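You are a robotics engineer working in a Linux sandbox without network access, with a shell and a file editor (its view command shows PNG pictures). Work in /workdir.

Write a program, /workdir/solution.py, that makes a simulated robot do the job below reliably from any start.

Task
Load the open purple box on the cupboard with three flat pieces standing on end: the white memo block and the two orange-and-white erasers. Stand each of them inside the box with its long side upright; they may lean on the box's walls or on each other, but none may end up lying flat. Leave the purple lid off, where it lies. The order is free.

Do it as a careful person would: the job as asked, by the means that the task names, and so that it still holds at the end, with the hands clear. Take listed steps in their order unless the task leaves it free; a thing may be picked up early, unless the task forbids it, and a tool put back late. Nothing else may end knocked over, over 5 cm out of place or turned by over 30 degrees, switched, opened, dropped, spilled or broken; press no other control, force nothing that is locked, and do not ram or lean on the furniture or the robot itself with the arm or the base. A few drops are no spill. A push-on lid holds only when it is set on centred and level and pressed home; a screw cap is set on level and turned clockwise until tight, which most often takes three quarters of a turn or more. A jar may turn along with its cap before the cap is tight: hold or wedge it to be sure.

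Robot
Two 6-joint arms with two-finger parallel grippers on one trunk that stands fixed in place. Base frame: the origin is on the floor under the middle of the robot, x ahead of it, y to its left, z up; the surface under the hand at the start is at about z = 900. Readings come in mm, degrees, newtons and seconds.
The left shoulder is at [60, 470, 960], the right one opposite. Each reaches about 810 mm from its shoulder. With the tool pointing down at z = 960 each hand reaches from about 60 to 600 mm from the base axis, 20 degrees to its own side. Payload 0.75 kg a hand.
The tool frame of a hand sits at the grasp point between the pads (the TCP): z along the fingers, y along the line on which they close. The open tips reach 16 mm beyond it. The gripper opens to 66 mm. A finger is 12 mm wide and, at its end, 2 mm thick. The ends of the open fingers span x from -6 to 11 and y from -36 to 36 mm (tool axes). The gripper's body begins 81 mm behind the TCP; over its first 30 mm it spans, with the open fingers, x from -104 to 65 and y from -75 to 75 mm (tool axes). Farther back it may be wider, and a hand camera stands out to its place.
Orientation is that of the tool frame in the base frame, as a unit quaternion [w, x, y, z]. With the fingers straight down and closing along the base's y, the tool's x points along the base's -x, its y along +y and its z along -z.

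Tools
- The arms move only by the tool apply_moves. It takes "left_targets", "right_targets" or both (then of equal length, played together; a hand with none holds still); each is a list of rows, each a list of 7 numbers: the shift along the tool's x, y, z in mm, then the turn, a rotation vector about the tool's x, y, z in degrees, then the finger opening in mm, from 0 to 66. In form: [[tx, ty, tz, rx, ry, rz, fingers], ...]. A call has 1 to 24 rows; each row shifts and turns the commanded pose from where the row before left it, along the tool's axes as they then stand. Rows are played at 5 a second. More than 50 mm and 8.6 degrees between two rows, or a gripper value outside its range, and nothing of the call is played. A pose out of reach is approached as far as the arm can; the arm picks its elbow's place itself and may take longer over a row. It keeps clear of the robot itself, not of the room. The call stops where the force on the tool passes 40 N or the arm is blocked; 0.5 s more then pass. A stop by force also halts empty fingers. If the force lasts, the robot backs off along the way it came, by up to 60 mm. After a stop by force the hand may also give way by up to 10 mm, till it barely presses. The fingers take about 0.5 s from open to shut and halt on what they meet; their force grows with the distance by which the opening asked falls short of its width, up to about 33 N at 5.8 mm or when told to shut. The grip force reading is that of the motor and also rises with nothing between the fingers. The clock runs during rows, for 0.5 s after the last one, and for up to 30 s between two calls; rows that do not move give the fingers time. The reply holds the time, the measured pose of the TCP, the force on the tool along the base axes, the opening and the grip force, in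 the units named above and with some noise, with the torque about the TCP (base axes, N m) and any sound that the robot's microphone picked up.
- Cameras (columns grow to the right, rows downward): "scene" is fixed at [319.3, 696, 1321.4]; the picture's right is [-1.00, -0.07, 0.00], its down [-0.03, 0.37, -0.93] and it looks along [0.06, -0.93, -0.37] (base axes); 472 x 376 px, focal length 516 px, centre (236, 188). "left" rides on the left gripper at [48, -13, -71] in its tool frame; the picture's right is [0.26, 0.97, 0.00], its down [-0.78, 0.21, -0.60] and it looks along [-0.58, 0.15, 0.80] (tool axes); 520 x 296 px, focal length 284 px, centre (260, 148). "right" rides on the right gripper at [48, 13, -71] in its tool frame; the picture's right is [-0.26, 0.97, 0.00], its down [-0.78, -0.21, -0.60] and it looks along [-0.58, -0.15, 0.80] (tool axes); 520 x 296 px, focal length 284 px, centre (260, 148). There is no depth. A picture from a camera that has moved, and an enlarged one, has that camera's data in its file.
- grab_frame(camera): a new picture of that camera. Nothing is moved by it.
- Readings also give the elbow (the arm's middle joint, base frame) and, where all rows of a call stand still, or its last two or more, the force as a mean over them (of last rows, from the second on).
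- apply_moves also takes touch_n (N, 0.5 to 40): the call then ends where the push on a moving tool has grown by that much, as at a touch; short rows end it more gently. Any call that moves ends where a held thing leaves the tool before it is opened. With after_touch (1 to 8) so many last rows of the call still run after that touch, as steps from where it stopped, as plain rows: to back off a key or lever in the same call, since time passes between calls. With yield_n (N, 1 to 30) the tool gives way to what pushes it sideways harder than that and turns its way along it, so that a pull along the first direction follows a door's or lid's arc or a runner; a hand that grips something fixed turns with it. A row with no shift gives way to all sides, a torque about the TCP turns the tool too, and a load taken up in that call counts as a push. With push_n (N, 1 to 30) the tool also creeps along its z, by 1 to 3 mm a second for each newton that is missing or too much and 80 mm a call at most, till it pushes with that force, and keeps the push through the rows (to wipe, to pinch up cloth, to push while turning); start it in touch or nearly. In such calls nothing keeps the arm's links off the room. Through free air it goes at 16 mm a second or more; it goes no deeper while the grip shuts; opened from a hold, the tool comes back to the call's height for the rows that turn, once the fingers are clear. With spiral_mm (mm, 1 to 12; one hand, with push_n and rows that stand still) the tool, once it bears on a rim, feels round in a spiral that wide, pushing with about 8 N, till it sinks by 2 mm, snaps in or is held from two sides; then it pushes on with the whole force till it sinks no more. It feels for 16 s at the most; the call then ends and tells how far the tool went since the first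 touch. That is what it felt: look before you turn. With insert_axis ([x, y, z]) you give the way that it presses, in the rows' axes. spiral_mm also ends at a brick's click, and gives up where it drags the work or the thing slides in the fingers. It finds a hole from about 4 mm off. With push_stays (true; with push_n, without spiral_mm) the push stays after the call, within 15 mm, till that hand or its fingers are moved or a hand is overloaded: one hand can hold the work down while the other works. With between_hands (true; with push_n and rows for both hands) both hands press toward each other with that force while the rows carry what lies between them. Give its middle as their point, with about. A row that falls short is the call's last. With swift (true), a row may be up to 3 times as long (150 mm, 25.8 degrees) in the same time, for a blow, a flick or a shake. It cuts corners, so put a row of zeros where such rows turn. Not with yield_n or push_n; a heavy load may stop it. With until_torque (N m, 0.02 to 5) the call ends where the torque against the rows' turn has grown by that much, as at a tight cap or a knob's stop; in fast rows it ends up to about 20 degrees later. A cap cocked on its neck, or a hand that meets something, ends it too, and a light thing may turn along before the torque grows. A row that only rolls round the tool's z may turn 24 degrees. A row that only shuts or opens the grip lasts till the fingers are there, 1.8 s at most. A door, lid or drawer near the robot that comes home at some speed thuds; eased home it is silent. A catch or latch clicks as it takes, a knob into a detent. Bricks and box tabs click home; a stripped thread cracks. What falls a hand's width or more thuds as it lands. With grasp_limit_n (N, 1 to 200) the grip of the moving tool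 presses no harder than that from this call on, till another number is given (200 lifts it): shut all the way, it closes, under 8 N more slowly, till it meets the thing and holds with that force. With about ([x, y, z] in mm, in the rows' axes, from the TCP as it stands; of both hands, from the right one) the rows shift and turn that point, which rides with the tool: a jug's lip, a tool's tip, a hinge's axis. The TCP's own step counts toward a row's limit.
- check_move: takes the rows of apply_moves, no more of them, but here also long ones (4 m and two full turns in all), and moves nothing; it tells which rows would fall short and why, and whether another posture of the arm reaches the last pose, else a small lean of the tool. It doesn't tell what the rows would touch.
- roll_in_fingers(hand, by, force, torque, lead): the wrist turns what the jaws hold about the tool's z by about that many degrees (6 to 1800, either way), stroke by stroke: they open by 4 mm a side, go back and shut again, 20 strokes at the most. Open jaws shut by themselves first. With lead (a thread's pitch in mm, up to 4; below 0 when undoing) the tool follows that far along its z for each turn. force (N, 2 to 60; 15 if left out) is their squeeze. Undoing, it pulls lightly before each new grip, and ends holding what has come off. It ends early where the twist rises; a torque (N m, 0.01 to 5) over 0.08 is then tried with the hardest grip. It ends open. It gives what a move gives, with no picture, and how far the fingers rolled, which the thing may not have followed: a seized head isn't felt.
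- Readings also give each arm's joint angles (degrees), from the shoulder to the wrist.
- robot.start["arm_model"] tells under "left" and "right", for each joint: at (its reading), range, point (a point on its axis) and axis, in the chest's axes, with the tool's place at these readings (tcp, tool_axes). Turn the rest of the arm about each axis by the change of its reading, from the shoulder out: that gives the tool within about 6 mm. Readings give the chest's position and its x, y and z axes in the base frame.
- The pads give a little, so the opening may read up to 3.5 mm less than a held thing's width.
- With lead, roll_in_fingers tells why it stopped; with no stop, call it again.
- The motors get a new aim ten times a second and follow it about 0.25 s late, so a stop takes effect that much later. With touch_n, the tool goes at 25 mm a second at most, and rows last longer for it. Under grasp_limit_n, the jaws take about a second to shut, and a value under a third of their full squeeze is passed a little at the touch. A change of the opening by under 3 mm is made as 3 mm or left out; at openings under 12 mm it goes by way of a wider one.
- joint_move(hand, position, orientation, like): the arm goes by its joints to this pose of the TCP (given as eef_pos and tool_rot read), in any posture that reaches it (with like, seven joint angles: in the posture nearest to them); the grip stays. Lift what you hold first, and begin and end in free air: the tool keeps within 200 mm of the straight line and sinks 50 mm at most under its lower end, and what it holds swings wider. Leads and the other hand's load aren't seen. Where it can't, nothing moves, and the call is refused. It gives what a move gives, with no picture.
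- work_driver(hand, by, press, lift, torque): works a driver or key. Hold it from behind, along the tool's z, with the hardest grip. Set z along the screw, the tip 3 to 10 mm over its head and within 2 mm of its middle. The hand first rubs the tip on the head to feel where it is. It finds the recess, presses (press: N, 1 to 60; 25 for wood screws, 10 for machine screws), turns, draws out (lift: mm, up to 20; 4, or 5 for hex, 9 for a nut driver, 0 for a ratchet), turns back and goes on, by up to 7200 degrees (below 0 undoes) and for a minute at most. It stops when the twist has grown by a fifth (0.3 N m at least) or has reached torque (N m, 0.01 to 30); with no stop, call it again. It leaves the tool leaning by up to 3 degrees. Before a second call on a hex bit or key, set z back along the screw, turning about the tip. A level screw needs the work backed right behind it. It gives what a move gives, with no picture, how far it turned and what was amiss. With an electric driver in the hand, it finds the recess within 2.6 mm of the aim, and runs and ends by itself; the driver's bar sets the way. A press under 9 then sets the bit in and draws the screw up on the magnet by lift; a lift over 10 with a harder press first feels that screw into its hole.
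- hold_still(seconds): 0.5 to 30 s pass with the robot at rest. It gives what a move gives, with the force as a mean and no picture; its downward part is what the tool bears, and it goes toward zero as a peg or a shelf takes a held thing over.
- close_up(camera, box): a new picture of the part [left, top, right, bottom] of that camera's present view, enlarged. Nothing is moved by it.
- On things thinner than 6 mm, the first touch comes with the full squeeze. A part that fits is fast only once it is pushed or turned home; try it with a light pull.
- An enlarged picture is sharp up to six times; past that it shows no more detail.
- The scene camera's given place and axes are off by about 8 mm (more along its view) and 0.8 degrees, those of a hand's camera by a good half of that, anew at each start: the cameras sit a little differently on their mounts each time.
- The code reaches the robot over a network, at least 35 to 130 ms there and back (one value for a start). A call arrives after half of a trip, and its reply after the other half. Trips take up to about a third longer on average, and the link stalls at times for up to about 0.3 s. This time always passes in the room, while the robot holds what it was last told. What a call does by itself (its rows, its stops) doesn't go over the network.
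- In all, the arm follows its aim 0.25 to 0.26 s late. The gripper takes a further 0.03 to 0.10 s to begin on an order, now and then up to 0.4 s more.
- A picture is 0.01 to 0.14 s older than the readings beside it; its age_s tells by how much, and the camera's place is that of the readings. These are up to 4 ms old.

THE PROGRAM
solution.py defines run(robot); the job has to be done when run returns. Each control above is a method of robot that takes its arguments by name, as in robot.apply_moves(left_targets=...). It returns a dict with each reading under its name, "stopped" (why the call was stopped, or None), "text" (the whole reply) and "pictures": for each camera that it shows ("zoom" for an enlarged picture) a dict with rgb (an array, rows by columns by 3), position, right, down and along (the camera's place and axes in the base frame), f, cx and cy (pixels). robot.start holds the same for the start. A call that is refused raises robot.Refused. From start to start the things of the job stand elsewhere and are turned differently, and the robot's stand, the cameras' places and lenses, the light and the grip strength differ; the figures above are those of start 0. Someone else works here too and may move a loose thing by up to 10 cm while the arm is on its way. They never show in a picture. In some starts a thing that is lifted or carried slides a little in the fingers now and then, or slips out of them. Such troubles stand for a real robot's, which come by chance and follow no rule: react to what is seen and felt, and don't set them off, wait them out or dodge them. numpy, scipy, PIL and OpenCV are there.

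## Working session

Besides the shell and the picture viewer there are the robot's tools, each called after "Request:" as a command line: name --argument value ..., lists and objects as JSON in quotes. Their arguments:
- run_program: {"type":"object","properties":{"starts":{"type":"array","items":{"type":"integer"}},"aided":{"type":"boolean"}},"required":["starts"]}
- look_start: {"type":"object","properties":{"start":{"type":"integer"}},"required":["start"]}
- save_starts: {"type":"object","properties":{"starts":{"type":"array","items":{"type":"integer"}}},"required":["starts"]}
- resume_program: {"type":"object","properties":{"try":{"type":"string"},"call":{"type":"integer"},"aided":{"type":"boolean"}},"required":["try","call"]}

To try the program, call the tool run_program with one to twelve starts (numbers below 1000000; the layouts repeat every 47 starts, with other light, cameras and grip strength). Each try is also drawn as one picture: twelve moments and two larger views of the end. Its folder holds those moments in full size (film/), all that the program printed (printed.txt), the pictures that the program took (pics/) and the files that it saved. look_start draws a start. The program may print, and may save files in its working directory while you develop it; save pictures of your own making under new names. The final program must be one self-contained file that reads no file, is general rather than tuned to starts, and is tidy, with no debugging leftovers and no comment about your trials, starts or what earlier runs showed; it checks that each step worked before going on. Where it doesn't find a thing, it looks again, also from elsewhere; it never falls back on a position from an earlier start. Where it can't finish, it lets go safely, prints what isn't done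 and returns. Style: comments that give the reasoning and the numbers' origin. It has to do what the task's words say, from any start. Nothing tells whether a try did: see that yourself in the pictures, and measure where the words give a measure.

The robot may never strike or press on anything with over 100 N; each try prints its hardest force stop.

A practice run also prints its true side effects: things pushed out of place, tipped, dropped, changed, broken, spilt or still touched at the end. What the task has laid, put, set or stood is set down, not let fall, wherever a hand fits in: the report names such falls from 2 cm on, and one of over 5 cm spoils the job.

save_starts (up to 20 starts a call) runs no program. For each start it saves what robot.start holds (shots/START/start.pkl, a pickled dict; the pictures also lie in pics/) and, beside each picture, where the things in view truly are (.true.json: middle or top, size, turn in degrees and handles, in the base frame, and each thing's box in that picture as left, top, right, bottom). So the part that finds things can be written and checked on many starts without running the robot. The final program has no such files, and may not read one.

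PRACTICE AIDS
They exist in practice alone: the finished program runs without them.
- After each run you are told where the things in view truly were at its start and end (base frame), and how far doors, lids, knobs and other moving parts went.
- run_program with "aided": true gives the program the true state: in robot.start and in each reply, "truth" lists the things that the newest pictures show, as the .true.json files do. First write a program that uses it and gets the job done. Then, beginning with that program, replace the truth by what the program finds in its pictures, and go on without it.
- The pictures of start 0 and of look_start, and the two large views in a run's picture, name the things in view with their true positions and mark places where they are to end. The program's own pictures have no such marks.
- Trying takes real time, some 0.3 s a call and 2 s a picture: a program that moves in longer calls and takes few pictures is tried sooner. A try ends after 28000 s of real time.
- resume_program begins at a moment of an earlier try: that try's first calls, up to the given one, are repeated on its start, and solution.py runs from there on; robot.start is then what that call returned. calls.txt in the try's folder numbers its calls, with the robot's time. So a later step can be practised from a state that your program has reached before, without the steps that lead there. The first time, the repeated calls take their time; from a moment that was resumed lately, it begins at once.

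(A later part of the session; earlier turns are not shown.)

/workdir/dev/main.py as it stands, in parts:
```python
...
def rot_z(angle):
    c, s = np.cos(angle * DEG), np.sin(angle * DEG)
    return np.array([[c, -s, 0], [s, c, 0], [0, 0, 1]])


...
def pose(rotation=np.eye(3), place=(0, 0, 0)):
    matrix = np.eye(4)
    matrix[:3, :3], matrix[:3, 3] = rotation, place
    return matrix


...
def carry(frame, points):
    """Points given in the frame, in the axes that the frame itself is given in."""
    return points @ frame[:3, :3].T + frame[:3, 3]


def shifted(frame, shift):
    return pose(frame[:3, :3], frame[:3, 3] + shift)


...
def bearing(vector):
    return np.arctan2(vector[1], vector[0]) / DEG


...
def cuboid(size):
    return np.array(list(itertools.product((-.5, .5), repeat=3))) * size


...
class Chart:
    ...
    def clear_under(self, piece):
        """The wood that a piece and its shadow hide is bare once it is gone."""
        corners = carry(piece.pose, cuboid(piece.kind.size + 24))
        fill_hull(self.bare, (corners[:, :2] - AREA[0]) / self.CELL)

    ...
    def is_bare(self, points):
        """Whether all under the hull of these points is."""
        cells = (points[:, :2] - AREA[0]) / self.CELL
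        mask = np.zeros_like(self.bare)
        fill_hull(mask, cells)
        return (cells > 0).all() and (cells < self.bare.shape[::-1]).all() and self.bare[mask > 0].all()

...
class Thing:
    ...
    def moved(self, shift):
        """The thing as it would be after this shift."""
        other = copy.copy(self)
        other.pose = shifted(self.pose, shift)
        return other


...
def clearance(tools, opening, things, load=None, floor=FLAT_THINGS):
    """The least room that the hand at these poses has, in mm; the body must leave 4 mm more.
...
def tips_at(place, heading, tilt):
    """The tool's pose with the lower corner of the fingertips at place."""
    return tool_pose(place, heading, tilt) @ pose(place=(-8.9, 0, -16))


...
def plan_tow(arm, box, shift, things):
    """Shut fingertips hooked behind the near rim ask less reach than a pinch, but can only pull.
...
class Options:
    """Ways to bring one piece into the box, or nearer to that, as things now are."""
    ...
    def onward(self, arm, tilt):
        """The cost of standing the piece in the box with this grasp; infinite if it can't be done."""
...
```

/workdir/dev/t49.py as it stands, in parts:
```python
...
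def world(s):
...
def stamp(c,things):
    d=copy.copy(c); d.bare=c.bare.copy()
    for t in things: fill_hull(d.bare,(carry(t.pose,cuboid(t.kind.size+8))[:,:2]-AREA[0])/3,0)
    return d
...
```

```bash
cd /workdir && cp final_060.py solution.py && wc -l solution.py src/*.py && cat src/f_plan.py
```

```text
  2161 solution.py
   108 src/a_head.py
    76 src/b_shapes.py
   374 src/c_vision.py
   275 src/d_arm.py
    89 src/e_world.py
   459 src/f_plan.py
   295 src/g_scout.py
   534 src/h_job.py
  4371 total
# ----------------------------------------------------------------------------------- planning

def edge_points(corners, spacing):
    """Points along the twelve edges of a solid whose eight corners are in cuboid()'s order."""
    pairs = [(i, i | bit) for i in range(8) for bit in (1, 2, 4) if not i & bit]
    return np.vstack([np.linspace(corners[i], corners[j], int(np.linalg.norm(corners[i] - corners[j]) / spacing) + 2)
                      for i, j in pairs])


# The gripper's body, the hand camera and the bracket opposite it, as boxes in the tool frame:
# from the robot's description and the scene camera's pictures.
BODY = np.vstack([edge_points(cuboid(np.subtract(high, low)) + np.add(high, low) / 2, 15) for low, high in [
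    ((-40, -75, -140), (40, 75, -81)), ((-25, -64, -81), (25, 64, -50)),
    ((35, -32, -100), (65, 32, -60)), ((-108, -25, -120), (-40, 25, -96))]])
FLAT_THINGS = 15        # the body keeps above whatever lies flat on the cupboard


def distance_to(points, thing):
    """How far points are from a thing, below 0 inside it; the box counts with its walls only."""
    own = np.abs(carry(inverse(thing.pose), points))
    beyond = own - thing.kind.size / 2
    if thing.kind is BOX:
        corner = beyond[:, :2] + BOX_CORNER
        outside = np.linalg.norm(np.maximum(corner, 0), axis=1) + np.minimum(corner.max(1), 0) - BOX_CORNER
        beyond = np.c_[np.abs(outside + BOX_WALL / 2) - BOX_WALL / 2, beyond[:, 2]]
    return np.linalg.norm(np.maximum(beyond, 0), axis=1) + np.minimum(beyond.max(1), 0)


def filled(box):
    """As an obstacle, the box once the erasers stand in it, 7 mm higher than its rim."""
    return box.moved((0, 0, 10))


def lies_in(box, place):
    return np.abs(carry(inverse(box.pose), place[:3, 3])[:2]).max() < BOX.size[0] / 2


@functools.cache
def hand_points(opening):
    return np.vstack([BODY, *(edge_points(finger(side, opening)[:8], 4) for side in (-1, 1))])


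def clearance(tools, opening, things, load=None, floor=FLAT_THINGS):
    """The least room that the hand at these poses has, in mm; the body must leave 4 mm more.
    load is (kind, pose in the tool frame) of what it holds."""
    points = hand_points(opening)
    if load:
        points = np.vstack([points, carry(load[1], edge_points(cuboid(load[0].size), 4))])
    allowance = np.tile(np.where(np.arange(len(points)) < len(BODY), 4, 0), len(tools))
    points = np.vstack([carry(tool, points) for tool in tools])
    room = [points[allowance > 0, 2].min() - TABLE - floor]
    return min(room + [(distance_to(points, thing) - allowance).min() for thing in things])


def by_cost(plans):
    return sorted(filter(None, plans), key=lambda plan: plan.cost)


def cheapest(plans):
    return next(iter(by_cost(plans)), None)


def way_through(*poses):
    return [poses[0]] + [way for start, end in zip(poses, poses[1:]) for way in between(start, end, 10, 10)]


TILTS = np.arange(0, 43, 2.5)       # in fine steps, since at full reach few of them may do
# Leant further the hand reaches 30 mm farther, but its camera all but touches the cupboard, and from
# there it makes out only the memo block.
LAST_RESORTS = (45, 47.5, 50, 52.5)


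def grasp_frame(kind, end, tilt):
    """The tool in the frame of a lying piece.  end (1 or -1) is the side along x that will be its
    foot; the fingers point that way and pinch the other end."""
    s, c = np.sin(tilt * DEG), np.cos(tilt * DEG)
    # The tip's edge runs from (x, z) = (-1, 16) to (8.9, 16).  Its second corner stays 1.5 mm over
    # the cupboard, the camera's corner (65, -60) 6 mm, and the tip 21 mm at most under the piece's top.
    height = max(1.5, 6 + (65 - 8.9) * s - (16 + 60) * c, kind.size[2] - 21)
    # The first corner reaches so far along the piece, and will be just below the box's rim with an
    # eraser, and above the erasers with the memo block.
    bite = 17 if kind is MEMO else 14
    place = (end * (bite - kind.size[0] / 2 - 16 * s - c), 0, height + 16 * c + 8.9 * s - kind.size[2] / 2)
    return tool_pose(place, 0 if end > 0 else 180, tilt)


def open_for(kind):
    return min(WIDE, kind.size[1] + 16)


def release_for(kind):
    return min(WIDE, kind.size[1] + 8)


DETOUR = 3      # the cost of handling a piece twice: as much as an elbow that is 24 degrees too straight


def strain(joints):
    """A cost for postures that are hard to steer: a stretched elbow or a straight wrist."""
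    return max(0, 45 - joints[2]) / 8 + max(0, 14 - abs(joints[4])) / 4


# The way to a piece on the cupboard and back: tool poses from which it is seen, just over it,
# round it, and clear of everything with it.
Pick = namedtuple("Pick", "arm end tilt look over grasp lifted cost")


def plan_pick(arm, kind, place, end, tilt, things, margin=1):
    grasp = place @ grasp_frame(kind, end, tilt)
    over = shifted(grasp, (0, 0, kind.size[2] + 6) - 8 * grasp[:3, 2] * (1, 1, 0))
    joints = [arm.solve(tool, 5 + 7 * margin) for tool in (grasp, over)]
    if joints[0] is None or joints[1] is None:
        return None
    # The camera is underneath and sees the piece best from farther back along the fingers.
    look = arm.within_reach(shifted(grasp, (0, 0, 10) - 70 * grasp[:3, 2]))
    lifted = arm.within_reach(shifted(over, (0, 0, 100)))
    if look is None or lifted is None or np.linalg.norm((look - over)[:2, 3]) > 75:
        return None
    floor = 0 if tilt in LAST_RESORTS else FLAT_THINGS
    room = min(clearance(way_through(lifted, look, over, grasp), open_for(kind), things, floor=floor),
               clearance(way_through(over, lifted), kind.size[1], things, (kind, inverse(grasp) @ place)))
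    if room < 1.5 + 2 * margin:
        return None
    cost = strain(joints[1]) + arm.doubt(grasp) + max(0, 10 - room) / 4 + 3 * (tilt in LAST_RESORTS)
    return Pick(arm, end, tilt, look, over, grasp, lifted, cost)


def any_picks(arms, kind, place, things):
    """All grasps of a piece at place, the easiest first."""
    grasps = itertools.product(arms, (1, -1), (*TILTS, *LAST_RESORTS) if kind is MEMO else TILTS)
    picks = (plan_pick(arm, kind, place, end, tilt, things) for arm, end, tilt in grasps)
    return by_cost(pick._replace(cost=pick.cost + abs(pick.tilt - 20) / 20) for pick in picks if pick)


def plan_hoist(pick, kind, hold, things, chart):
    """Tool poses that take a held piece from just over its place up to carrying height.
    It is kept low until it is away from the cupboard's edges, in case it slips."""
    arm = pick.arm
    start = arm.within_reach(shifted(pick.over, (0, 0, 20)), 12)

    def room(way):
        return clearance(way, kind.size[1], things, (kind, hold))

    for shift in [] if start is None else chart.refuges((start @ hold)[:3, 3]):
        low, high = shifted(start, shift), shifted(start, shift + (0, 0, 80))
        near, far = way_through(pick.over, start, low), way_through(shifted(start, shift / 2), low, high)
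        if (all(arm.solve(tool, 10) is not None for tool in near + far)
                and arm.solve(high, 25) is not None and room(near) > 3 and room(far) > 15):
            return [start, low, high]
    return [pick.lifted]


Stand = namedtuple("Stand", "place heading cost")


def stands(kind, end, box, others):
    """Places in the box for a piece.  It stands by itself, but is safest as far ahead as there is
    room, with a wall or a neighbour right behind it."""
    floor = carry(box.pose, np.array([0, 0, BOX_FLOOR - BOX.size[2] / 2]))
    ahead = np.arange(-38, 55.)
    found = []
    # An eraser topples at 7.6 degrees and the memo block at 9.8; any error had best be to the wall.
    for skew, lean in itertools.product(range(0, 360, 5), (0, 2 if kind is MEMO else 3.5)):
        heading = wrapped(bearing(box.pose[:, 0]) + skew)
        if abs(heading) > 95:
            continue
        place, axes = upright(kind, end, heading, lean), rot_z(heading)
        points = carry(place, edge_points(cuboid(kind.size), 8))
        for aside in ((-12, -6, 0, 6, 12) if kind is MEMO else (-36, -29, -22, -18, -9, 0, 9, 18, 22, 29, 36)):
            shifts = floor + axes[:, 1] * aside + axes[:, 0] * ahead[:, None]
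            moved = (points + shifts[:, None]).reshape(-1, 3)
            room = np.min([distance_to(moved, thing) for thing in [box] + others], 0).reshape(len(ahead), -1).min(1)
            inside = np.abs(carry(inverse(box.pose), shifts)[:, :2]).max(1) < BOX.size[0] / 2
            free = inside & (room > 4)
            # Square to a wall is best; an eraser keeps to one side to leave room for the other.
            cost = abs(wrapped(skew, 90)) / 25 + abs(abs(aside) - (0 if kind is MEMO else 18)) / 6 + (lean == 0)
            for last in np.flatnonzero(free[:-1] & ~free[1:]):
                for at in [last] if lean else itertools.takewhile(lambda at: free[at], range(last, -1, -6)):
                    # An eraser in the near half would be in the way of the memo block.
                    hinders = 0 if kind is MEMO else max(0, 5 - ahead[at]) / 5
                    found.append(Stand(shifted(place, shifts[at]), heading, cost + hinders - ahead[at] / 15))
    return found


# The way into the box: tool poses short of it, with the piece's foot over the rim, with the piece
# set down, and risen off it.
Put = namedtuple("Put", "arm stand ready entry down off cost")


def cramp(room):
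    """A cost for passing so near to the box or what is in it."""
    return max(0, 9 - room) / 2


def plan_put(arm, kind, hold, stand, things, margin=1):
    down, bend = stand.place @ inverse(hold), 5 + 7 * margin
    joints = arm.solve(down, bend)
    if joints is None:
        return None
    forward = rot_z(stand.heading)[:, 0]
    rise = np.array([0, 0, BOX.size[2] - BOX_FLOOR + 13])
    # The fingers leave upwards: should one brush the piece, it does not pull it over.
    off = arm.within_reach(shifted(down, (0, 0, 22)), bend)
    ready = arm.within_reach(shifted(down, rise + (0, 0, 20) - 75 * forward))
    # Coming down at a slant keeps the piece off the far wall and asks less reach of the arm.
    for setback in (12, 24, 36, 48) if off is not None and ready is not None else ():
        entry = shifted(down, rise - setback * forward)
        way = way_through(ready, entry, down)
        if any(arm.solve(tool, bend) is None for tool in way):
            continue
        room = clearance(way_through(down, off, entry), release_for(kind), things)
        if min(room, clearance(way, kind.size[1], things, (kind, hold))) < 1 + 1.5 * margin:
            return None
        return Put(arm, stand, ready, entry, down, off, stand.cost + strain(joints) + arm.doubt(down) + cramp(room))
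    return None


def best_put(arm, kind, hold, options, things):
    """The cheapest way into the box; those that promise most are checked first."""
    ranked, tool = [], inverse(hold)
    for stand in options:
        joints = arm.solve(stand.place @ tool, 12)
        if joints is not None:
            ranked.append((stand.cost + strain(joints), stand))
    best = None
    for least, stand in sorted(ranked, key=lambda entry: entry[0]):
        to_beat = best.cost - .3 if best else np.inf
        if least > to_beat:
            break
        # The room at the end of the way is quick to work out, and rules out most of them.
        room = clearance([stand.place @ tool], release_for(kind), things)
        if room > 1 and least + cramp(room) < to_beat:
            best = cheapest([best, plan_put(arm, kind, hold, stand, things)])
    return best


# The fingertips at a piece that they can't grasp: hooked behind it, or else pressed on its top.
Touch = namedtuple("Touch", "arm opening tool hooked cost")


def tips_at(place, heading, tilt):
    """The tool's pose with the lower corner of the fingertips at place."""
    return tool_pose(place, heading, tilt) @ pose(place=(-8.9, 0, -16))


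def touches(arm, piece):
    """The Touches that the arm can reach."""
    size, middle = piece.kind.size, piece.pose[:3, 3]

    def touching(heading, tilt, ahead, height):
        """With the tips so far ahead of the piece's middle and above the cupboard."""
        return tips_at(middle + rot_z(heading) @ (ahead, 0, height - size[2] / 2), heading, tilt)

    found = []
    for tilt in (10, 20, 30, 35, 40, 45):
        # Hooked tips pass 4 mm over the wood.  The fingers' undersides, which taper by 11 degrees,
        # meet the piece's upper edge; the wider they are spread, the less it can turn.
        behind = 5 + (size[2] - 4) * np.tan((tilt + 11) * DEG)
        for side, spread in itertools.product(range(4), (.7, .35)):
            tool = touching(bearing(piece.pose[:, 0]) + 90 * side, tilt, size[side % 2] / 2 + behind, 4)
            found.append(Touch(arm, spread * size[1 - side % 2], tool, True, tilt / 20 - 2 * spread))
    # Pressed tips grip little better than the wood, so they slide off if they start near the edge.
    # Leant by 45 degrees they do not grip at all, so 40 is a last resort.
    for tilt, aside, ahead in itertools.product((10, 20, 30, 35, 40), (0, -25, 25, -50, 50), (.25, 0, -.25)):
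        tool = touching(bearing(middle - arm.shoulder) + aside, tilt, ahead * size[1], size[2])
        found.append(Touch(arm, size[1] / 3, tool, False, 4 - 4 * ahead + abs(aside) / 50 + (tilt > 35)))
    postures = [(touch, arm.solve(shifted(touch.tool, (0, 0, 15)), 10)) for touch in found]
    return [touch._replace(cost=touch.cost + strain(joints) + arm.doubt(touch.tool))
            for touch, joints in postures if joints is not None]


# A stroke that slides a piece along the cupboard: tool poses from which it is seen, over the
# stroke, at its start and end, and clear of everything; and where the piece is expected then.
Draw = namedtuple("Draw", "arm opening look over start finish clear place cost")


def plan_draw(touch, piece, shift, things, chart):
    arm, opening, start, hooked, cost = touch
    forward = rot_z(bearing(start[:, 2]))[:, 0]
    # Friction keeps a piece on hooked fingers that pull up to some 25 degrees askew.
    askew = abs(wrapped(bearing(-shift) - bearing(forward))) if hooked else 0
    tips = carry(start, np.vstack([finger(side, opening)[:4] for side in (-1, 1)]))
    if askew > 25 or (hooked and not chart.is_bare(np.vstack([tips, tips + shift]))):
        return None
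    over, finish = shifted(start, (0, 0, piece.kind.size[2] + 2)), shifted(start, shift)
    look = arm.within_reach(pose(start[:3, :3], piece.pose[:3, 3] - 75 * forward + (0, 0, 75)))
    clear = arm.within_reach(shifted(finish, (0, 0, 90)), 12)
    if look is None or clear is None or any(arm.solve(tool, 10) is None for tool in (over, finish)):
        return None
    room = clearance(way_through(look, over, start, finish, clear), opening, things)
    if room < 3:
        return None
    # Sent 7 mm too deep, the arm presses with as many newtons, and the piece follows half the way.
    press = (0, 0, 0 if hooked else -7)
    return Draw(arm, opening, look, over, shifted(start, press), shifted(finish, press), clear,
                shifted(piece.pose, shift if hooked else shift / 2), cost + askew / 30 + max(0, 10 - room) / 4)


# Sliding the box itself: the opening and the tool's pose with the fingertips at a wall, and their shift.
Slide = namedtuple("Slide", "arm opening start shift cost")
ASTRIDE = 24        # the opening to pinch a wall from, which leaves 10 mm on either side
NEARER = 33         # so far the box may be drawn and left, well within the 5 cm that count as in place


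def plan_slide(arms, box, shift, things):
    """Pinched by one wall, the box goes any way and neither tips nor turns."""
    plans = []
    for arm, side, wall, tilt in itertools.product(arms, range(4), (-1, 1), (10, 20, 30, 40)):
        heading = bearing(box.pose[:, 0]) + 90 * side
        rim = box.pose[:3, 3] + rot_z(heading) @ (0, wall * (BOX.size[1 - side % 2] - BOX_WALL) / 2, BOX.size[2] / 2)
        start = tips_at(rim - (0, 0, 15), heading, tilt)
        way = [shifted(start, (0, 0, 50)), start]
        joints = [arm.solve(shifted(tool, share * shift), 15) for tool in way for share in (0, 1)]
        room = clearance(way_through(*way), ASTRIDE, things) if all(each is not None for each in joints) else 0
        if room > 5:
            cost = max(map(strain, joints)) + abs(tilt - 20) / 20 + arm.doubt(start) + cramp(room)
            plans.append(Slide(arm, ASTRIDE, start, shift, cost))
    return cheapest(plans)


def plan_tow(arm, box, shift, things):
    """Shut fingertips hooked behind the near rim ask less reach than a pinch, but can only pull.
    They do so in line with the box's middle, so that it does not turn."""
    back = shift / np.linalg.norm(shift)
    middle = tips_at(box.pose[:3, 3] + (0, 0, BOX.size[2] / 2 - 15), bearing(-shift), 40)
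    contact = next(far for far in itertools.count() if clearance([shifted(middle, back * far)], 0, [box]) < 0)
    play = 10
    start = shifted(middle, back * (contact - play))
    way = way_through(shifted(start, (0, 0, 50)), start, shifted(start, shift + back * play))
    joints = [arm.solve(tool, 15) for tool in way]
    if any(each is None for each in joints) or clearance(way, 0, [thing for thing in things if thing is not box]) < 5:
        return None
    return Slide(arm, 0, start, shift + back * play, strain(joints[0]) + arm.doubt(start))


# Taking a piece up, and laying it down again where there is a direct way from.
Relay = namedtuple("Relay", "pick lay cost")


class Options:
    """Ways to bring one piece into the box, or nearer to that, as things now are."""

    def __init__(self, arms, piece, box, things):
        self.arms, self.piece, self.kind, self.box, self.things = arms, piece, piece.kind, box, things
        standing = [thing for thing in things if thing.standing]
        places = stands(self.kind, 1, box, standing)       # the hand's way is the same for either end
        self.put = functools.cache(lambda arm, tilt: best_put(
            arm, self.kind, inverse(grasp_frame(self.kind, 1, tilt)), places, [box] + standing))

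    def pick(self, place, arm, end, tilt, *obstacles):
        return plan_pick(arm, self.kind, place, end, tilt, [*self.things, *obstacles])

    def picks(self, place):
        return any_picks(self.arms, self.kind, place, self.things)

    def wary(self, pick, chart):
        """The Pick with the cost counted in of lifting the piece where it has to be lifted."""
        hold = inverse(grasp_frame(self.kind, pick.end, pick.tilt))
        high = plan_hoist(pick, self.kind, hold, self.things, chart)[-1] @ hold
        return pick._replace(cost=pick.cost + chart.brink(high[None, :3, 3])[0])

    def onward(self, arm, tilt):
        """The cost of standing the piece in the box with this grasp; infinite if it can't be done."""
        put = self.put(arm, tilt)
        if put is None:
            return np.inf
        # A piece that sags in the fingers is held as if it had been taken with more tilt.
        sagged = self.put(arm, tilt + 10)
        return .7 * put.cost + .3 * (sagged.cost if sagged else put.cost + 8) + abs(tilt - 33) / 10

    def direct(self, place):
        """The best grasp at place with which the same arm can stand the piece in the box."""
        picks = [self.pick(place, *grasp) for grasp in itertools.product(self.arms, (1, -1), TILTS[TILTS >= 20])]
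        plans = [pick._replace(cost=pick.cost + self.onward(pick.arm, pick.tilt)) for pick in picks if pick]
        return cheapest(plan for plan in plans if plan.cost < np.inf)

    def relay(self, chart):
        """The best Relay, or None.  The piece is laid where the filled box won't be in the way."""
        picks = by_cost(self.wary(pick, chart) for pick in self.picks(self.piece.pose)[:16])
        onward = [(self.onward(arm, tilt), (arm, end, tilt))
                  for arm, end, tilt in itertools.product(self.arms, (1, -1), (25, 30, 35, 40))]
        onward = sorted((entry for entry in onward if entry[0] < np.inf), key=lambda entry: entry[0])
        if not picks or not onward:
            return None
        spots = np.array(list(itertools.product(*(np.arange(low, high, 30) for low, high in AREA.T))))
        efforts = np.linalg.norm(spots - self.piece.pose[:2, 3], axis=1) / 200 + chart.brink(spots)
        best, least = None, np.inf
        for index, yaw in itertools.product(np.argsort(efforts), range(0, 360, 20)):
            if efforts[index] + picks[0].cost + onward[0][0] >= least:
                break
            place = lying(self.kind, *spots[index], yaw)
            if not chart.has_room(self.kind, place):
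                continue
            lays = ((pick, self.pick(place, pick.arm, pick.end, pick.tilt)) for pick in picks)
            pick, lay = next((pair for pair in lays if pair[1]), (None, None))
            for cost, grasp in onward if lay else []:
                cost += efforts[index] + pick.cost + lay.cost
                again = cost < least and self.pick(place, *grasp, filled(self.box))
                if again and cost + again.cost < least:
                    least = cost + again.cost
                    best = Relay(pick, lay, least)
        return best

    def draw(self, chart):
        """The best way to draw the piece towards where it can be grasped, or None."""
        piece, stuck = self.piece, not self.picks(self.piece.pose)
        ways = by_cost(touch for arm in self.arms for touch in touches(arm, piece)
                       if clearance([touch.tool], touch.opening, self.things) > 3)
        outline, best = carry(piece.pose, cuboid(self.kind.size + 12)), None
        edges = carry(piece.pose, edge_points(cuboid(self.kind.size), 6))
        for angle in np.arange(0, 360, 22.5) if ways else []:
            for distance in range(40, 170, 20):
                shift = rot_z(bearing(piece.pose[:, 0]) + angle)[:, 0] * distance
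                swept = (edges + np.linspace(shift / 4, shift, 8)[:, None]).reshape(-1, 3)
                if (not chart.is_bare(np.vstack([outline, outline + shift]))
                        or min(distance_to(swept, thing).min() for thing in self.things) < 5):
                    break
                place = shifted(piece.pose, shift)
                onward, extra = self.direct(place), distance / 60 + chart.brink(place[None, :3, 3])[0]
                if stuck and not onward:        # from there it will have to be laid elsewhere first
                    onward, extra = cheapest(self.picks(place)), extra + 6
                for touch in ways if onward else []:
                    if best and touch.cost + onward.cost + extra > best.cost:
                        break
                    plan = plan_draw(touch, piece, shift, self.things, chart)
                    best = cheapest([best, plan and plan._replace(cost=plan.cost + onward.cost + extra)])
        return best

    def tow(self, chart):
        """The Slide that brings the empty box nearer, if the piece then goes in much more easily."""
        def effort(arm, box):
            options = Options([arm], self.piece, box, [])
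            return min(options.onward(arm, tilt) for tilt in (30, 35))

        arm = min(self.arms, key=lambda arm: np.linalg.norm(self.box.pose[:3, 3] - arm.shoulder))
        shift, now = rot_z(bearing(arm.shoulder - self.box.pose[:3, 3]))[:, 0] * NEARER, effort(arm, self.box)
        if now < DETOUR:
            return None
        chart.clear_under(self.box)
        nearer = self.box.moved(shift)
        plan = chart.is_bare(carry(nearer.pose, cuboid(BOX.size + 20))) and plan_tow(arm, self.box, shift, self.things)
        return plan if plan and plan.cost + effort(arm, nearer) + DETOUR < now else None

    def slide(self, chart):
        """The best Slide after which the piece can be grasped, or None."""
        outline, plans = carry(self.box.pose, cuboid(BOX.size + 10)), []
        chart.clear_under(self.box)
        for angle, distance in itertools.product(range(0, 360, 20), (40, 70, 100)):
            shift = rot_z(angle)[:, 0] * distance
            if chart.is_bare(np.vstack([outline, outline + shift])):
                things = [thing.moved(shift) if thing is self.box or thing.standing else thing for thing in self.things]
                pick = cheapest(any_picks(self.arms, self.kind, self.piece.pose, things))
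                plan = pick and plan_slide(self.arms, self.box, shift, self.things)
                # The more room is left the better, in case the piece slips and lands nearer to the box.
                room = np.linalg.norm((self.box.pose - self.piece.pose)[:3, 3] + shift)
                plans.append(plan and plan._replace(cost=plan.cost + pick.cost - room / 40))
        return cheapest(plans)
```

```bash
cd /workdir && cat dev/t63.py && cat dev/t60.py && diff -r src src_v13 | head -300
```

```text
from t60 import *
import time
for s in (38,18,30,44,4,40,37,43,25,0):
    c,things=world(s); box=[t for t in things if t.kind is BOX][0]; e=[t for t in things if t.kind is ERASER][0]
    for a in arms: a.wall=c.wall
    t=time.time(); p=Options(arms,e,box,things).tow(stamp(c,things))
    print(s,'%.1fs'%(time.time()-t),p and (p.arm.name,np.round(p.start[:3,3]),np.round(p.shift),round(p.cost,1),np.round(p.arm.solve(p.start)[2]),np.round(p.arm.solve(shifted(p.start,(0,0,50)))[2]),clearance([p.start],0,[box])))
"how stretched is the placing in each layout"
from t49 import *
LID.update({2:(580,-190),5:(580,-190),14:(580,-290),31:(580,-140),38:(580,-140),35:(580,-240)})
def fill(box,show=False):
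    "stand e,e,m ideally; return costs and elbows"
    st=[];out=[]
    for kind in (ERASER,ERASER,MEMO):
        o=Options(arms,Thing(kind,None),box,[box]+st)
        c,a,t=min(((o.onward(a,t),a,t) for a in arms for t in TILTS[TILTS>=20]),key=lambda e:e[0])
        if c==np.inf: out.append((c,0,0)); continue
        p=o.put(a,t); th=Thing(kind,p.stand.place); th.standing=True; st.append(th)
        out.append((c,t,min(a.solve(w,3)[2] for w in way_through(p.entry,p.down,p.off))))
    return out
fmt=lambda o:' '.join('c%4.1f t%.0f q%.0f |'%x for x in o)
if __name__=='__main__':
  for s in range(int(sys.argv[1]),47,2):
    c,things=world(s); box=[t for t in things if t.kind is BOX][0]
    for a in arms: a.wall=c.wall
    r=reach(box.pose[:3,3])
    if r<680: continue
    sh=min(S,key=lambda x:np.linalg.norm(box.pose[:2,3]-x)); v=np.r_[sh-box.pose[:2,3],0]/r
    print(s,'r%.0f skew %3.0f'%(r,wrapped(bearing(box.pose[:,0])-bearing(v),90)),fmt(fill(box)),'  nearer:',fmt(fill(box.moved(35*v))),flush=True)
diff -r src/f_plan.py src_v13/f_plan.py
95,97d94
< DETOUR = 3      # the cost of handling a piece twice: as much as an elbow that is 24 degrees too straight
< 
< 
299,302c296,298
< # Sliding the box itself: the opening and the tool's pose with the fingertips at a wall, and their shift.
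< Slide = namedtuple("Slide", "arm opening start shift cost")
< ASTRIDE = 24        # the opening to pinch a wall from, which leaves 10 mm on either side
< NEARER = 33         # so far the box may be drawn and left, well within the 5 cm that count as in place
---
> # Sliding the box itself: the tool's pose with the fingers astride a wall, and the shift.
> Slide = namedtuple("Slide", "arm start shift cost")
> ASTRIDE = 24        # the opening for that, which leaves 10 mm on either side
306d301
<     """Pinched by one wall, the box goes any way and neither tips nor turns."""
317c312
<             plans.append(Slide(arm, ASTRIDE, start, shift, cost))
---
>             plans.append(Slide(arm, start, shift, cost))
321,335d315
< def plan_tow(arm, box, shift, things):
<     """Shut fingertips hooked behind the near rim ask less reach than a pinch, but can only pull.
<     They do so in line with the box's middle, so that it does not turn."""
<     back = shift / np.linalg.norm(shift)
<     middle = tips_at(box.pose[:3, 3] + (0, 0, BOX.size[2] / 2 - 15), bearing(-shift), 40)
<     contact = next(far for far in itertools.count() if clearance([shifted(middle, back * far)], 0, [box]) < 0)
<     play = 10
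<     start = shifted(middle, back * (contact - play))
<     way = way_through(shifted(start, (0, 0, 50)), start, shifted(start, shift + back * play))
<     joints = [arm.solve(tool, 15) for tool in way]
<     if any(each is None for each in joints) or clearance(way, 0, [thing for thing in things if thing is not box]) < 5:
<         return None
<     return Slide(arm, 0, start, shift + back * play, strain(joints[0]) + arm.doubt(start))
< 
< 
428,442d407
< 
<     def tow(self, chart):
<         """The Slide that brings the empty box nearer, if the piece then goes in much more easily."""
<         def effort(arm, box):
<             options = Options([arm], self.piece, box, [])
<             return min(options.onward(arm, tilt) for tilt in (30, 35))
< 
<         arm = min(self.arms, key=lambda arm: np.linalg.norm(self.box.pose[:3, 3] - arm.shoulder))
<         shift, now = rot_z(bearing(arm.shoulder - self.box.pose[:3, 3]))[:, 0] * NEARER, effort(arm, self.box)
<         if now < DETOUR:
<             return None
<         chart.clear_under(self.box)
<         nearer = self.box.moved(shift)
<         plan = chart.is_bare(carry(nearer.pose, cuboid(BOX.size + 20))) and plan_tow(arm, self.box, shift, self.things)
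<         return plan if plan and plan.cost + effort(arm, nearer) + DETOUR < now else None
diff -r src/g_scout.py src_v13/g_scout.py
35,36c35
<         self.slid = np.zeros(3)       # how far the robot itself has moved the box, and must move it back
<         self.towed = False            # whether it has drawn the box nearer for good
---
>         self.slid = np.zeros(3)       # how far the robot itself has moved the box
diff -r src/h_job.py src_v13/h_job.py
3a4
> DETOUR = 3      # the cost of handling a piece twice: as much as an elbow that is 24 degrees too straight
199c200
<         """Slides the box along the cupboard by one of its walls."""
---
>         """Slides the box along the cupboard, pinched by one wall so that it neither tips nor turns."""
208c209
<         arm.grip(plan.opening)
---
>         arm.grip(ASTRIDE)
212,213c213,214
<             raise Trouble("the fingers do not get down to the box's wall")
<         start = arm.tool()
---
>             raise Trouble("the fingers do not get astride the box's wall")
>         pinched = arm.tool()
216c217
<             arm.move(shifted(start, plan.shift), 2, free=False)
---
>             arm.move(shifted(pinched, plan.shift), 2, free=False)
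218c219
<             shift = (arm.tool() - start)[:3, 3] * (1, 1, 0)
---
>             shift = (arm.tool() - pinched)[:3, 3] * (1, 1, 0)
222c223
<             arm.grip(plan.opening)
---
>             arm.grip(ASTRIDE)
443,456d443
<     def tow_box(self, waiting):
<         """Draws the box nearer, once and while it is empty, where the arm would have to work in it at
<         full stretch.  Returns whether there was anything to do."""
<         if self.towed or self.standing():
<             return False
<         shortest = min(waiting, key=lambda piece: piece.kind.size[0])       # the hardest to stand in it
<         plan = Options(self.working(), shortest, self.box, self.things()).tow(self.chart)
<         if plan:
<             try:
<                 self.slide_box(plan)
<             finally:
<                 self.towed, self.slid = np.linalg.norm(self.slid) > 10, np.zeros(3)
<         return bool(plan)
< 
490c477
<         if self.make_way(waiting) or (waiting and self.tow_box(waiting)):
---
>         if self.make_way(waiting):
```

```bash
cd /workdir && ./build.sh && cat dev/t49.py | head -40; cat src/e_world.py; sed -n 190,235p src/h_job.py; sed -n 435,534p src/h_job.py
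```

```text
"how often does a moved piece end where nothing can be done with it?"
from t48 import *
import cv2,pickle
LID={6:(580,-140),16:None,20:(580,-90),29:(580,-140)}
def world(s):
    T=alltruth(s); g=lambda n:[t for t in T if t['name']==n]
    yaw=-45 if s==46 else 0
    lid=g('slotted lid')[0]['centre'][:2] if g('slotted lid') else LID[s]
    F=pose(rot_z(yaw),(*lid,0))      # cupboard frame at the lid
    c=Chart.__new__(Chart); xs,ys=np.meshgrid(np.arange(250,900,3),np.arange(-400,450,3)); P=carry(inverse(F),np.dstack([xs,ys,0*xs]))
    c.top=((P[...,0]>-285)&(P[...,0]<165)&(P[...,1]>-65)).astype(np.uint8); c.bare=c.top.copy()
    c.bare[(abs(P[...,0])<52)&(abs(P[...,1])<52)]=0; c.bare[(abs(P[...,0])<110)&(abs(P[...,1]-570)<80)]=0
    c.wall=Wall(F[:3,0],F[:3,0]@F[:3,3]+165)
    things=layout(s)
    if not any(t.kind is BOX for t in things): things.append(Thing(BOX,lying(BOX,592,92,149)))
    return c,things
def stamp(c,things):
    d=copy.copy(c); d.bare=c.bare.copy()
    for t in things: fill_hull(d.bare,(carry(t.pose,cuboid(t.kind.size+8))[:,:2]-AREA[0])/3,0)
    return d
def samples(n=40):
    g=np.random.default_rng(1)
    for s in sorted(map(int,os.listdir('../shots'))):
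        if s>46: continue
        c,things=world(s)
        for i,p in enumerate(things):
            if p.kind is BOX: continue
            others=[t for t in things if t is not p]; d=stamp(c,others); ok=[]
            for _ in range(2000):
                v=rot_z(g.uniform(0,360))[:,0]*g.uniform(50,100); q=shifted(p.pose,v)@pose(rot_z(g.uniform(-15,15)))
                if d.is_bare(carry(q,cuboid(p.kind.size+16))): ok.append(q)
                if len(ok)==n: break
            for q in ok: yield s,p.kind,q,others,d,1/len(ok)
if __name__=='__main__':
    k,nk=int(sys.argv[1]),int(sys.argv[2]); res=[]
    for i,(s,kind,q,others,d,w) in enumerate(samples()):
        r=reach(q[:3,3])
        if r<(705 if kind is MEMO else 680) or i%nk!=k: continue
        for a in arms: a.wall=d.wall
        p=Thing(kind,q); box=[t for t in others if t.kind is BOX][0]; o=Options(arms,p,box,others)
# -------------------------------------------------------------------------------- calibration

class Thing:
    """The box or a piece, with its pose as last seen."""

    def __init__(self, kind, place):
        self.kind, self.pose = kind, place
        self.spot = None          # its entry in the Survey, while it has not been moved
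        self.standing = False     # stands in the box

    def moved(self, shift):
        """The thing as it would be after this shift."""
        other = copy.copy(self)
        other.pose = shifted(self.pose, shift)
        return other


# whiten: turns a miss of seen into standard deviations; spot: index of the (x, y, yaw) seen.
Sighting = namedtuple("Sighting", "arm joints kind seen whiten spot")


class Survey:
    """Least squares over all sightings for the arms' errors and the places of the things.
    That things lie level on the cupboard is what pins the arms' errors down."""

    # How large the errors are: joint offsets, the shoulder's shift, the tool's shift and turn.
    ERRORS = np.array([1.5, 1, 1, 3, 2.5, 3, 3, 3, 3, 1, 1, 1, .3, .3, .3])
    # What the model leaves unexplained in a sighting: mm along, and degrees about, the camera's axes.
    FLOOR = np.array([.5, .5, .8, .4, .4, .3])

    def __init__(self, arms):
        self.arms, self.sightings, self.spots, self.cost = arms, [], [], 0

    def adjust(self, passes):
        """Gauss-Newton with Cauchy weights, so that one bad fit can't spoil the rest."""
        count = len(self.ERRORS)
        prior = np.r_[np.tile(self.ERRORS, 2), np.full(3 * len(self.spots), 1e3)] ** -2
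        for _ in range(passes):
            errors = np.concatenate([arm.errors for arm in self.arms] + [np.zeros(3 * len(self.spots))])
            normal, pull, self.cost = np.diag(prior), -prior * errors, prior @ errors ** 2
            for arm, joints, kind, seen, whiten, spot in self.sightings:
                tool, place = arm.tool(joints), lying(kind, *self.spots[spot])
                camera = tool @ arm.mount
                miss = whiten @ difference(seen, inverse(camera) @ place)
                moves = np.c_[arm.chain(joints + arm.errors[:6])[1], np.eye(6)[:, :3], both_blocks(tool[:3, :3])]
                moves[:3] += np.cross(moves[3:].T, place[:3, 3] - tool[:3, 3]).T * DEG
                slope = whiten @ both_blocks(camera[:3, :3].T) @ np.c_[-moves, np.eye(6)[:, [0, 1, 5]]]
                index = np.r_[count * self.arms.index(arm) + np.arange(count), 2 * count + 3 * spot + np.arange(3)]
                trust = 1 / (1 + miss @ miss / 30)
                normal[np.ix_(index, index)] += trust * slope.T @ slope
                pull[index] += trust * slope.T @ miss
                self.cost += 30 * np.log1p(miss @ miss / 30)
            change = np.linalg.solve(normal, pull)
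            for arm, part in zip(self.arms, change[:2 * count].reshape(2, -1)):
                arm.errors = arm.errors + part
            self.spots = list(self.spots + change[2 * count:].reshape(-1, 3))

    def add(self, arm, picture, thing, fit):
        """Takes in a sighting and sets the thing's pose from it."""
        place, weight, turned = picture.camera @ fit.seen, fit.weight, np.eye(4)
        if thing.spot is not None:
            # The fit may have turned a symmetric thing round; the box is square to within its walls.
            off = self.spots[thing.spot][2] - bearing(place[:, 0])
            turned = pose(rot_z(off - wrapped(off, 90 if thing.kind is BOX else thing.kind.symmetry)))
        seen = fit.seen @ turned
        spread = np.linalg.inv(weight + 1e-4 * np.eye(6)) + np.diag(self.FLOOR ** 2)
        whiten = np.linalg.cholesky(np.linalg.inv(spread)).T
        before = [arm.errors for arm in self.arms], self.spots, self.cost
        for spot in (thing.spot, None):
            if spot is None:
                thing.spot = len(self.spots)
                self.spots = self.spots + [np.r_[place[:2, 3], bearing((place @ turned)[:, 0])]]
            self.sightings.append(Sighting(arm, picture.joints, thing.kind, seen, whiten, thing.spot))
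            self.adjust(3 if arm.calibrated else 8)
            if spot is None or self.cost < before[2] + 25:
                break
            # It does not square with the earlier ones, so the thing has been moved: a new spot.
            self.sightings.pop()
            for each, errors in zip(self.arms, before[0]):
                each.errors = errors
            self.spots = before[1]
        # Near this posture the picture is the better guide; the survey fills in what it leaves open.
        picture.camera = arm.tool(picture.joints) @ arm.mount
        expected = inverse(picture.camera) @ lying(thing.kind, *self.spots[thing.spot])
        leeway = np.diag((1.5 * self.FLOOR) ** -2)
        seen = nudged(expected, np.linalg.solve(weight + leeway, weight @ difference(seen, expected)))
        thing.pose = picture.camera @ seen @ (inverse(turned) if thing.kind is BOX else np.eye(4))


        self.look_after(arm, piece, shifted(look, (place - before)[:3, 3]))
        if np.linalg.norm((piece.pose - before)[:2, 3]) < 8:
            raise Trouble(f"the {piece.kind.name} does not slide")

    def see_box_afresh(self, arm):
        if not self.peer(arm, 0):
            self.find_box(arm)

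    def slide_box(self, plan):
        """Slides the box along the cupboard by one of its walls."""
        arm, before = plan.arm, self.box.pose
        arm.failed.append(plan.start)
        self.see_box_afresh(arm)
        off = difference(self.box.pose, before)
        if np.linalg.norm(off[:2]) > 10 or abs(wrapped(off[5], 90)) > 5:
            raise Trouble("the box is not quite where it was")
        start = shifted(plan.start, off[:3])
        self.travel(arm, shifted(start, (0, 0, 50)))
        arm.grip(plan.opening)
        arm.settle(shifted(start, (0, 0, 27)), 2, 4)
        arm.move(start, 4, free=False)
        if not arm.settle(start, 2, 2):
            raise Trouble("the fingers do not get down to the box's wall")
        start = arm.tool()
        try:
            arm.grip(0, grasp_limit_n=GRIP / 2)
            arm.move(shifted(start, plan.shift), 2, free=False)
        finally:
            shift = (arm.tool() - start)[:3, 3] * (1, 1, 0)
            for thing in [self.box] + self.standing():
                thing.pose, thing.spot = shifted(thing.pose, shift), None
            self.slid = self.slid + shift
            arm.grip(plan.opening)
        arm.move(arm.within_reach(shifted(arm.tool(), (0, 0, 50)), 8), 8)
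        arm.grip(WIDE)
        assumed = self.box.pose
        self.see_box_afresh(arm)
        self.slid = self.slid + (self.box.pose - assumed)[:3, 3] * (1, 1, 0)
        if np.linalg.norm((self.box.pose - before)[:2, 3]) < np.linalg.norm(plan.shift) / 2:
            raise Trouble("the box does not slide")

    def vantage(self, arm, ready):
        """A pose near ready from which the camera sees the box past the fingers and their load."""
        picture, axes = self.view(arm), rot_z(bearing(ready[:, 2]))

        def worth(tool):
                    return True
        if aside:
            plan = plan_slide(arms, self.box, -self.slid, self.things())
            if plan is None:
                raise Trouble("the box can't be slid back")
            self.slide_box(plan)
        return aside

    def tow_box(self, waiting):
        """Draws the box nearer, once and while it is empty, where the arm would have to work in it at
        full stretch.  Returns whether there was anything to do."""
        if self.towed or self.standing():
            return False
        shortest = min(waiting, key=lambda piece: piece.kind.size[0])       # the hardest to stand in it
        plan = Options(self.working(), shortest, self.box, self.things()).tow(self.chart)
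        if plan:
            try:
                self.slide_box(plan)
            finally:
                self.towed, self.slid = np.linalg.norm(self.slid) > 10, np.zeros(3)
        return bool(plan)

    def advance(self, waiting):
        """Takes one piece a step further: into the box if an arm can do that with one grasp."""
        stale = True
        # The erasers go first, to the far side, where the memo block before them fences them in.
        for name in sorted({piece.kind.name for piece in waiting}, key=[ERASER.name, MEMO.name].index):
            options = [Options(self.working(), piece, self.box, self.things(piece))
                       for piece in waiting if piece.kind.name == name]
            directs = [each.direct(each.piece.pose) for each in options]
            plans = [(pick and each.wary(pick, self.chart), each.piece, 0) for each, pick in zip(options, directs)]
            if not any(plan and plan.cost < 2 * DETOUR for plan, _, _ in plans):
                if stale:
                    self.make_chart()
                    stale = False
                for each in options:
                    self.chart.clear_under(each.piece)
                    detour = each.relay(self.chart) or each.draw(self.chart)
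                    plans.append((detour, each.piece, DETOUR))
            plan, piece, _ = min(plans, key=lambda entry: entry[0].cost + entry[2] if entry[0] else np.inf)
            if plan:
                return self.carry_out(piece, plan)
        self.pieces = self.standing()       # perhaps they are not quite as they were seen
        raise Trouble(f"neither arm can get at the {waiting[0].kind.name}")

    def step(self):
        """Does the next thing that is needed.  At the end returns what there is to report."""
        if self.chart is None:
            self.get_bearings()
        complete = self.sweep(self.working(), LYING) or self.sweep(self.working(), UPENDED)
        waiting = [piece for piece in self.pieces if not piece.standing]
        for piece in waiting:
            # Only upright fingers get down between the walls, and with those the arms don't reach so far.
            if lies_in(self.box, piece.pose):
                return f"One {piece.kind.name} has fallen in the box, where the fingers can't get at it."
        if self.make_way(waiting) or (waiting and self.tow_box(waiting)):
            return None
        if waiting:
            return self.advance(waiting)
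        if not complete:
            raise Trouble("a piece is nowhere to be seen")
        unseen = self.inspect(self.pieces)
        if len(self.standing()) < 3:
            return None
        return "All three pieces were stood in the box." + "".join(
            f" The last look did not show one {piece.kind.name}." for piece in unseen)

    def do(self):
        report, troubles, upset = None, [], False
        for _ in range(60):
            stood = len(self.standing())
            try:
                if upset:
                    self.recover()
                    upset = False
                # Give up once the same thing has gone wrong six times, or too much has.
                if report or len(troubles) > 20 or any(troubles.count(each) > 5 for each in troubles):
                    for arm in self.arms:
                        self.park(arm)
                    break
                report = self.step()
                if len(self.standing()) > stood:
                    troubles.clear()
            except (Trouble, self.robot.Refused) as trouble:
                print(f"Trouble: {trouble}.")
                troubles.append(str(trouble))
                upset = True
        left = [MEMO.name, ERASER.name, ERASER.name]
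        for piece in self.standing():
            left.remove(piece.kind.name)
        if report:
            print(report)
        if left:
            print(f"Not done: not standing in the box: {', '.join(left)}.")
        if np.linalg.norm(self.slid) > 20:
            print("Not done: the box has not been slid back to its place.")


def run(robot):
    Job(robot).do()
```

```bash
cd /workdir/dev && cat > t64.py <<'E'
from t60 import *
for s in (38,18,30):
    c,things=world(s); box=[t for t in things if t.kind is BOX][0]; e=[t for t in things if t.kind is ERASER][0]
    for a in arms: a.wall=c.wall
    chart=stamp(c,things)
    def effort(arm, b):
        o = Options([arm], e, b, [])
        return min(o.onward(arm, tilt) for tilt in (30, 35))
    arm = min(arms, key=lambda arm: np.linalg.norm(box.pose[:3, 3] - arm.shoulder))
    shift = rot_z(bearing(arm.shoulder - box.pose[:3, 3]))[:, 0] * NEARER
    nearer=box.moved(shift)
    chart.clear_under(box)
    print(s,box.pose[:3,3],'now',effort(arm,box),'near',effort(arm,nearer),'bare',chart.is_bare(carry(nearer.pose, cuboid(BOX.size + 20))))
    back = shift / np.linalg.norm(shift)
    middle = tips_at(box.pose[:3, 3] + (0, 0, BOX.size[2] / 2 - 15), bearing(-shift), 40)
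    print([round(clearance([shifted(middle, back * far)], 0, [box]),1) for far in range(0,70,5)])
    print(plan_tow(arm,box,shift,things))
E
python3 t64.py
```

```text
38 [649.    13.   929.25] now 8.001273026356124 near 2.5783457130859624 bare True
[np.float64(14.9), np.float64(12.7), np.float64(10.5), np.float64(8.3), np.float64(5.9), np.float64(3.5), np.float64(1.3), np.float64(0.2), np.float64(-0.6), np.float64(-1.4), np.float64(-1.0), np.float64(-1.5), np.float64(-1.4), np.float64(-1.4)]
None
18 [681.   -62.   929.25] now 6.26710899381055 near 1.8439397177774601 bare True
[np.float64(14.3), np.float64(11.7), np.float64(9.2), np.float64(6.6), np.float64(4.1), np.float64(1.7), np.float64(0.3), np.float64(-0.9), np.float64(-1.1), np.float64(-1.5), np.float64(-1.3), np.float64(-1.3), np.float64(-1.4), np.float64(-0.0)]
None
30 [663.    36.   929.25] now 5.4797756485723355 near 1.5898994106777955 bare True
[np.float64(14.7), np.float64(12.0), np.float64(9.2), np.float64(6.5), np.float64(3.7), np.float64(1.0), np.float64(-0.9), np.float64(-1.0), np.float64(-1.2), np.float64(-1.5), np.float64(-1.2), np.float64(-1.4), np.float64(-1.1), np.float64(3.6)]
None
```

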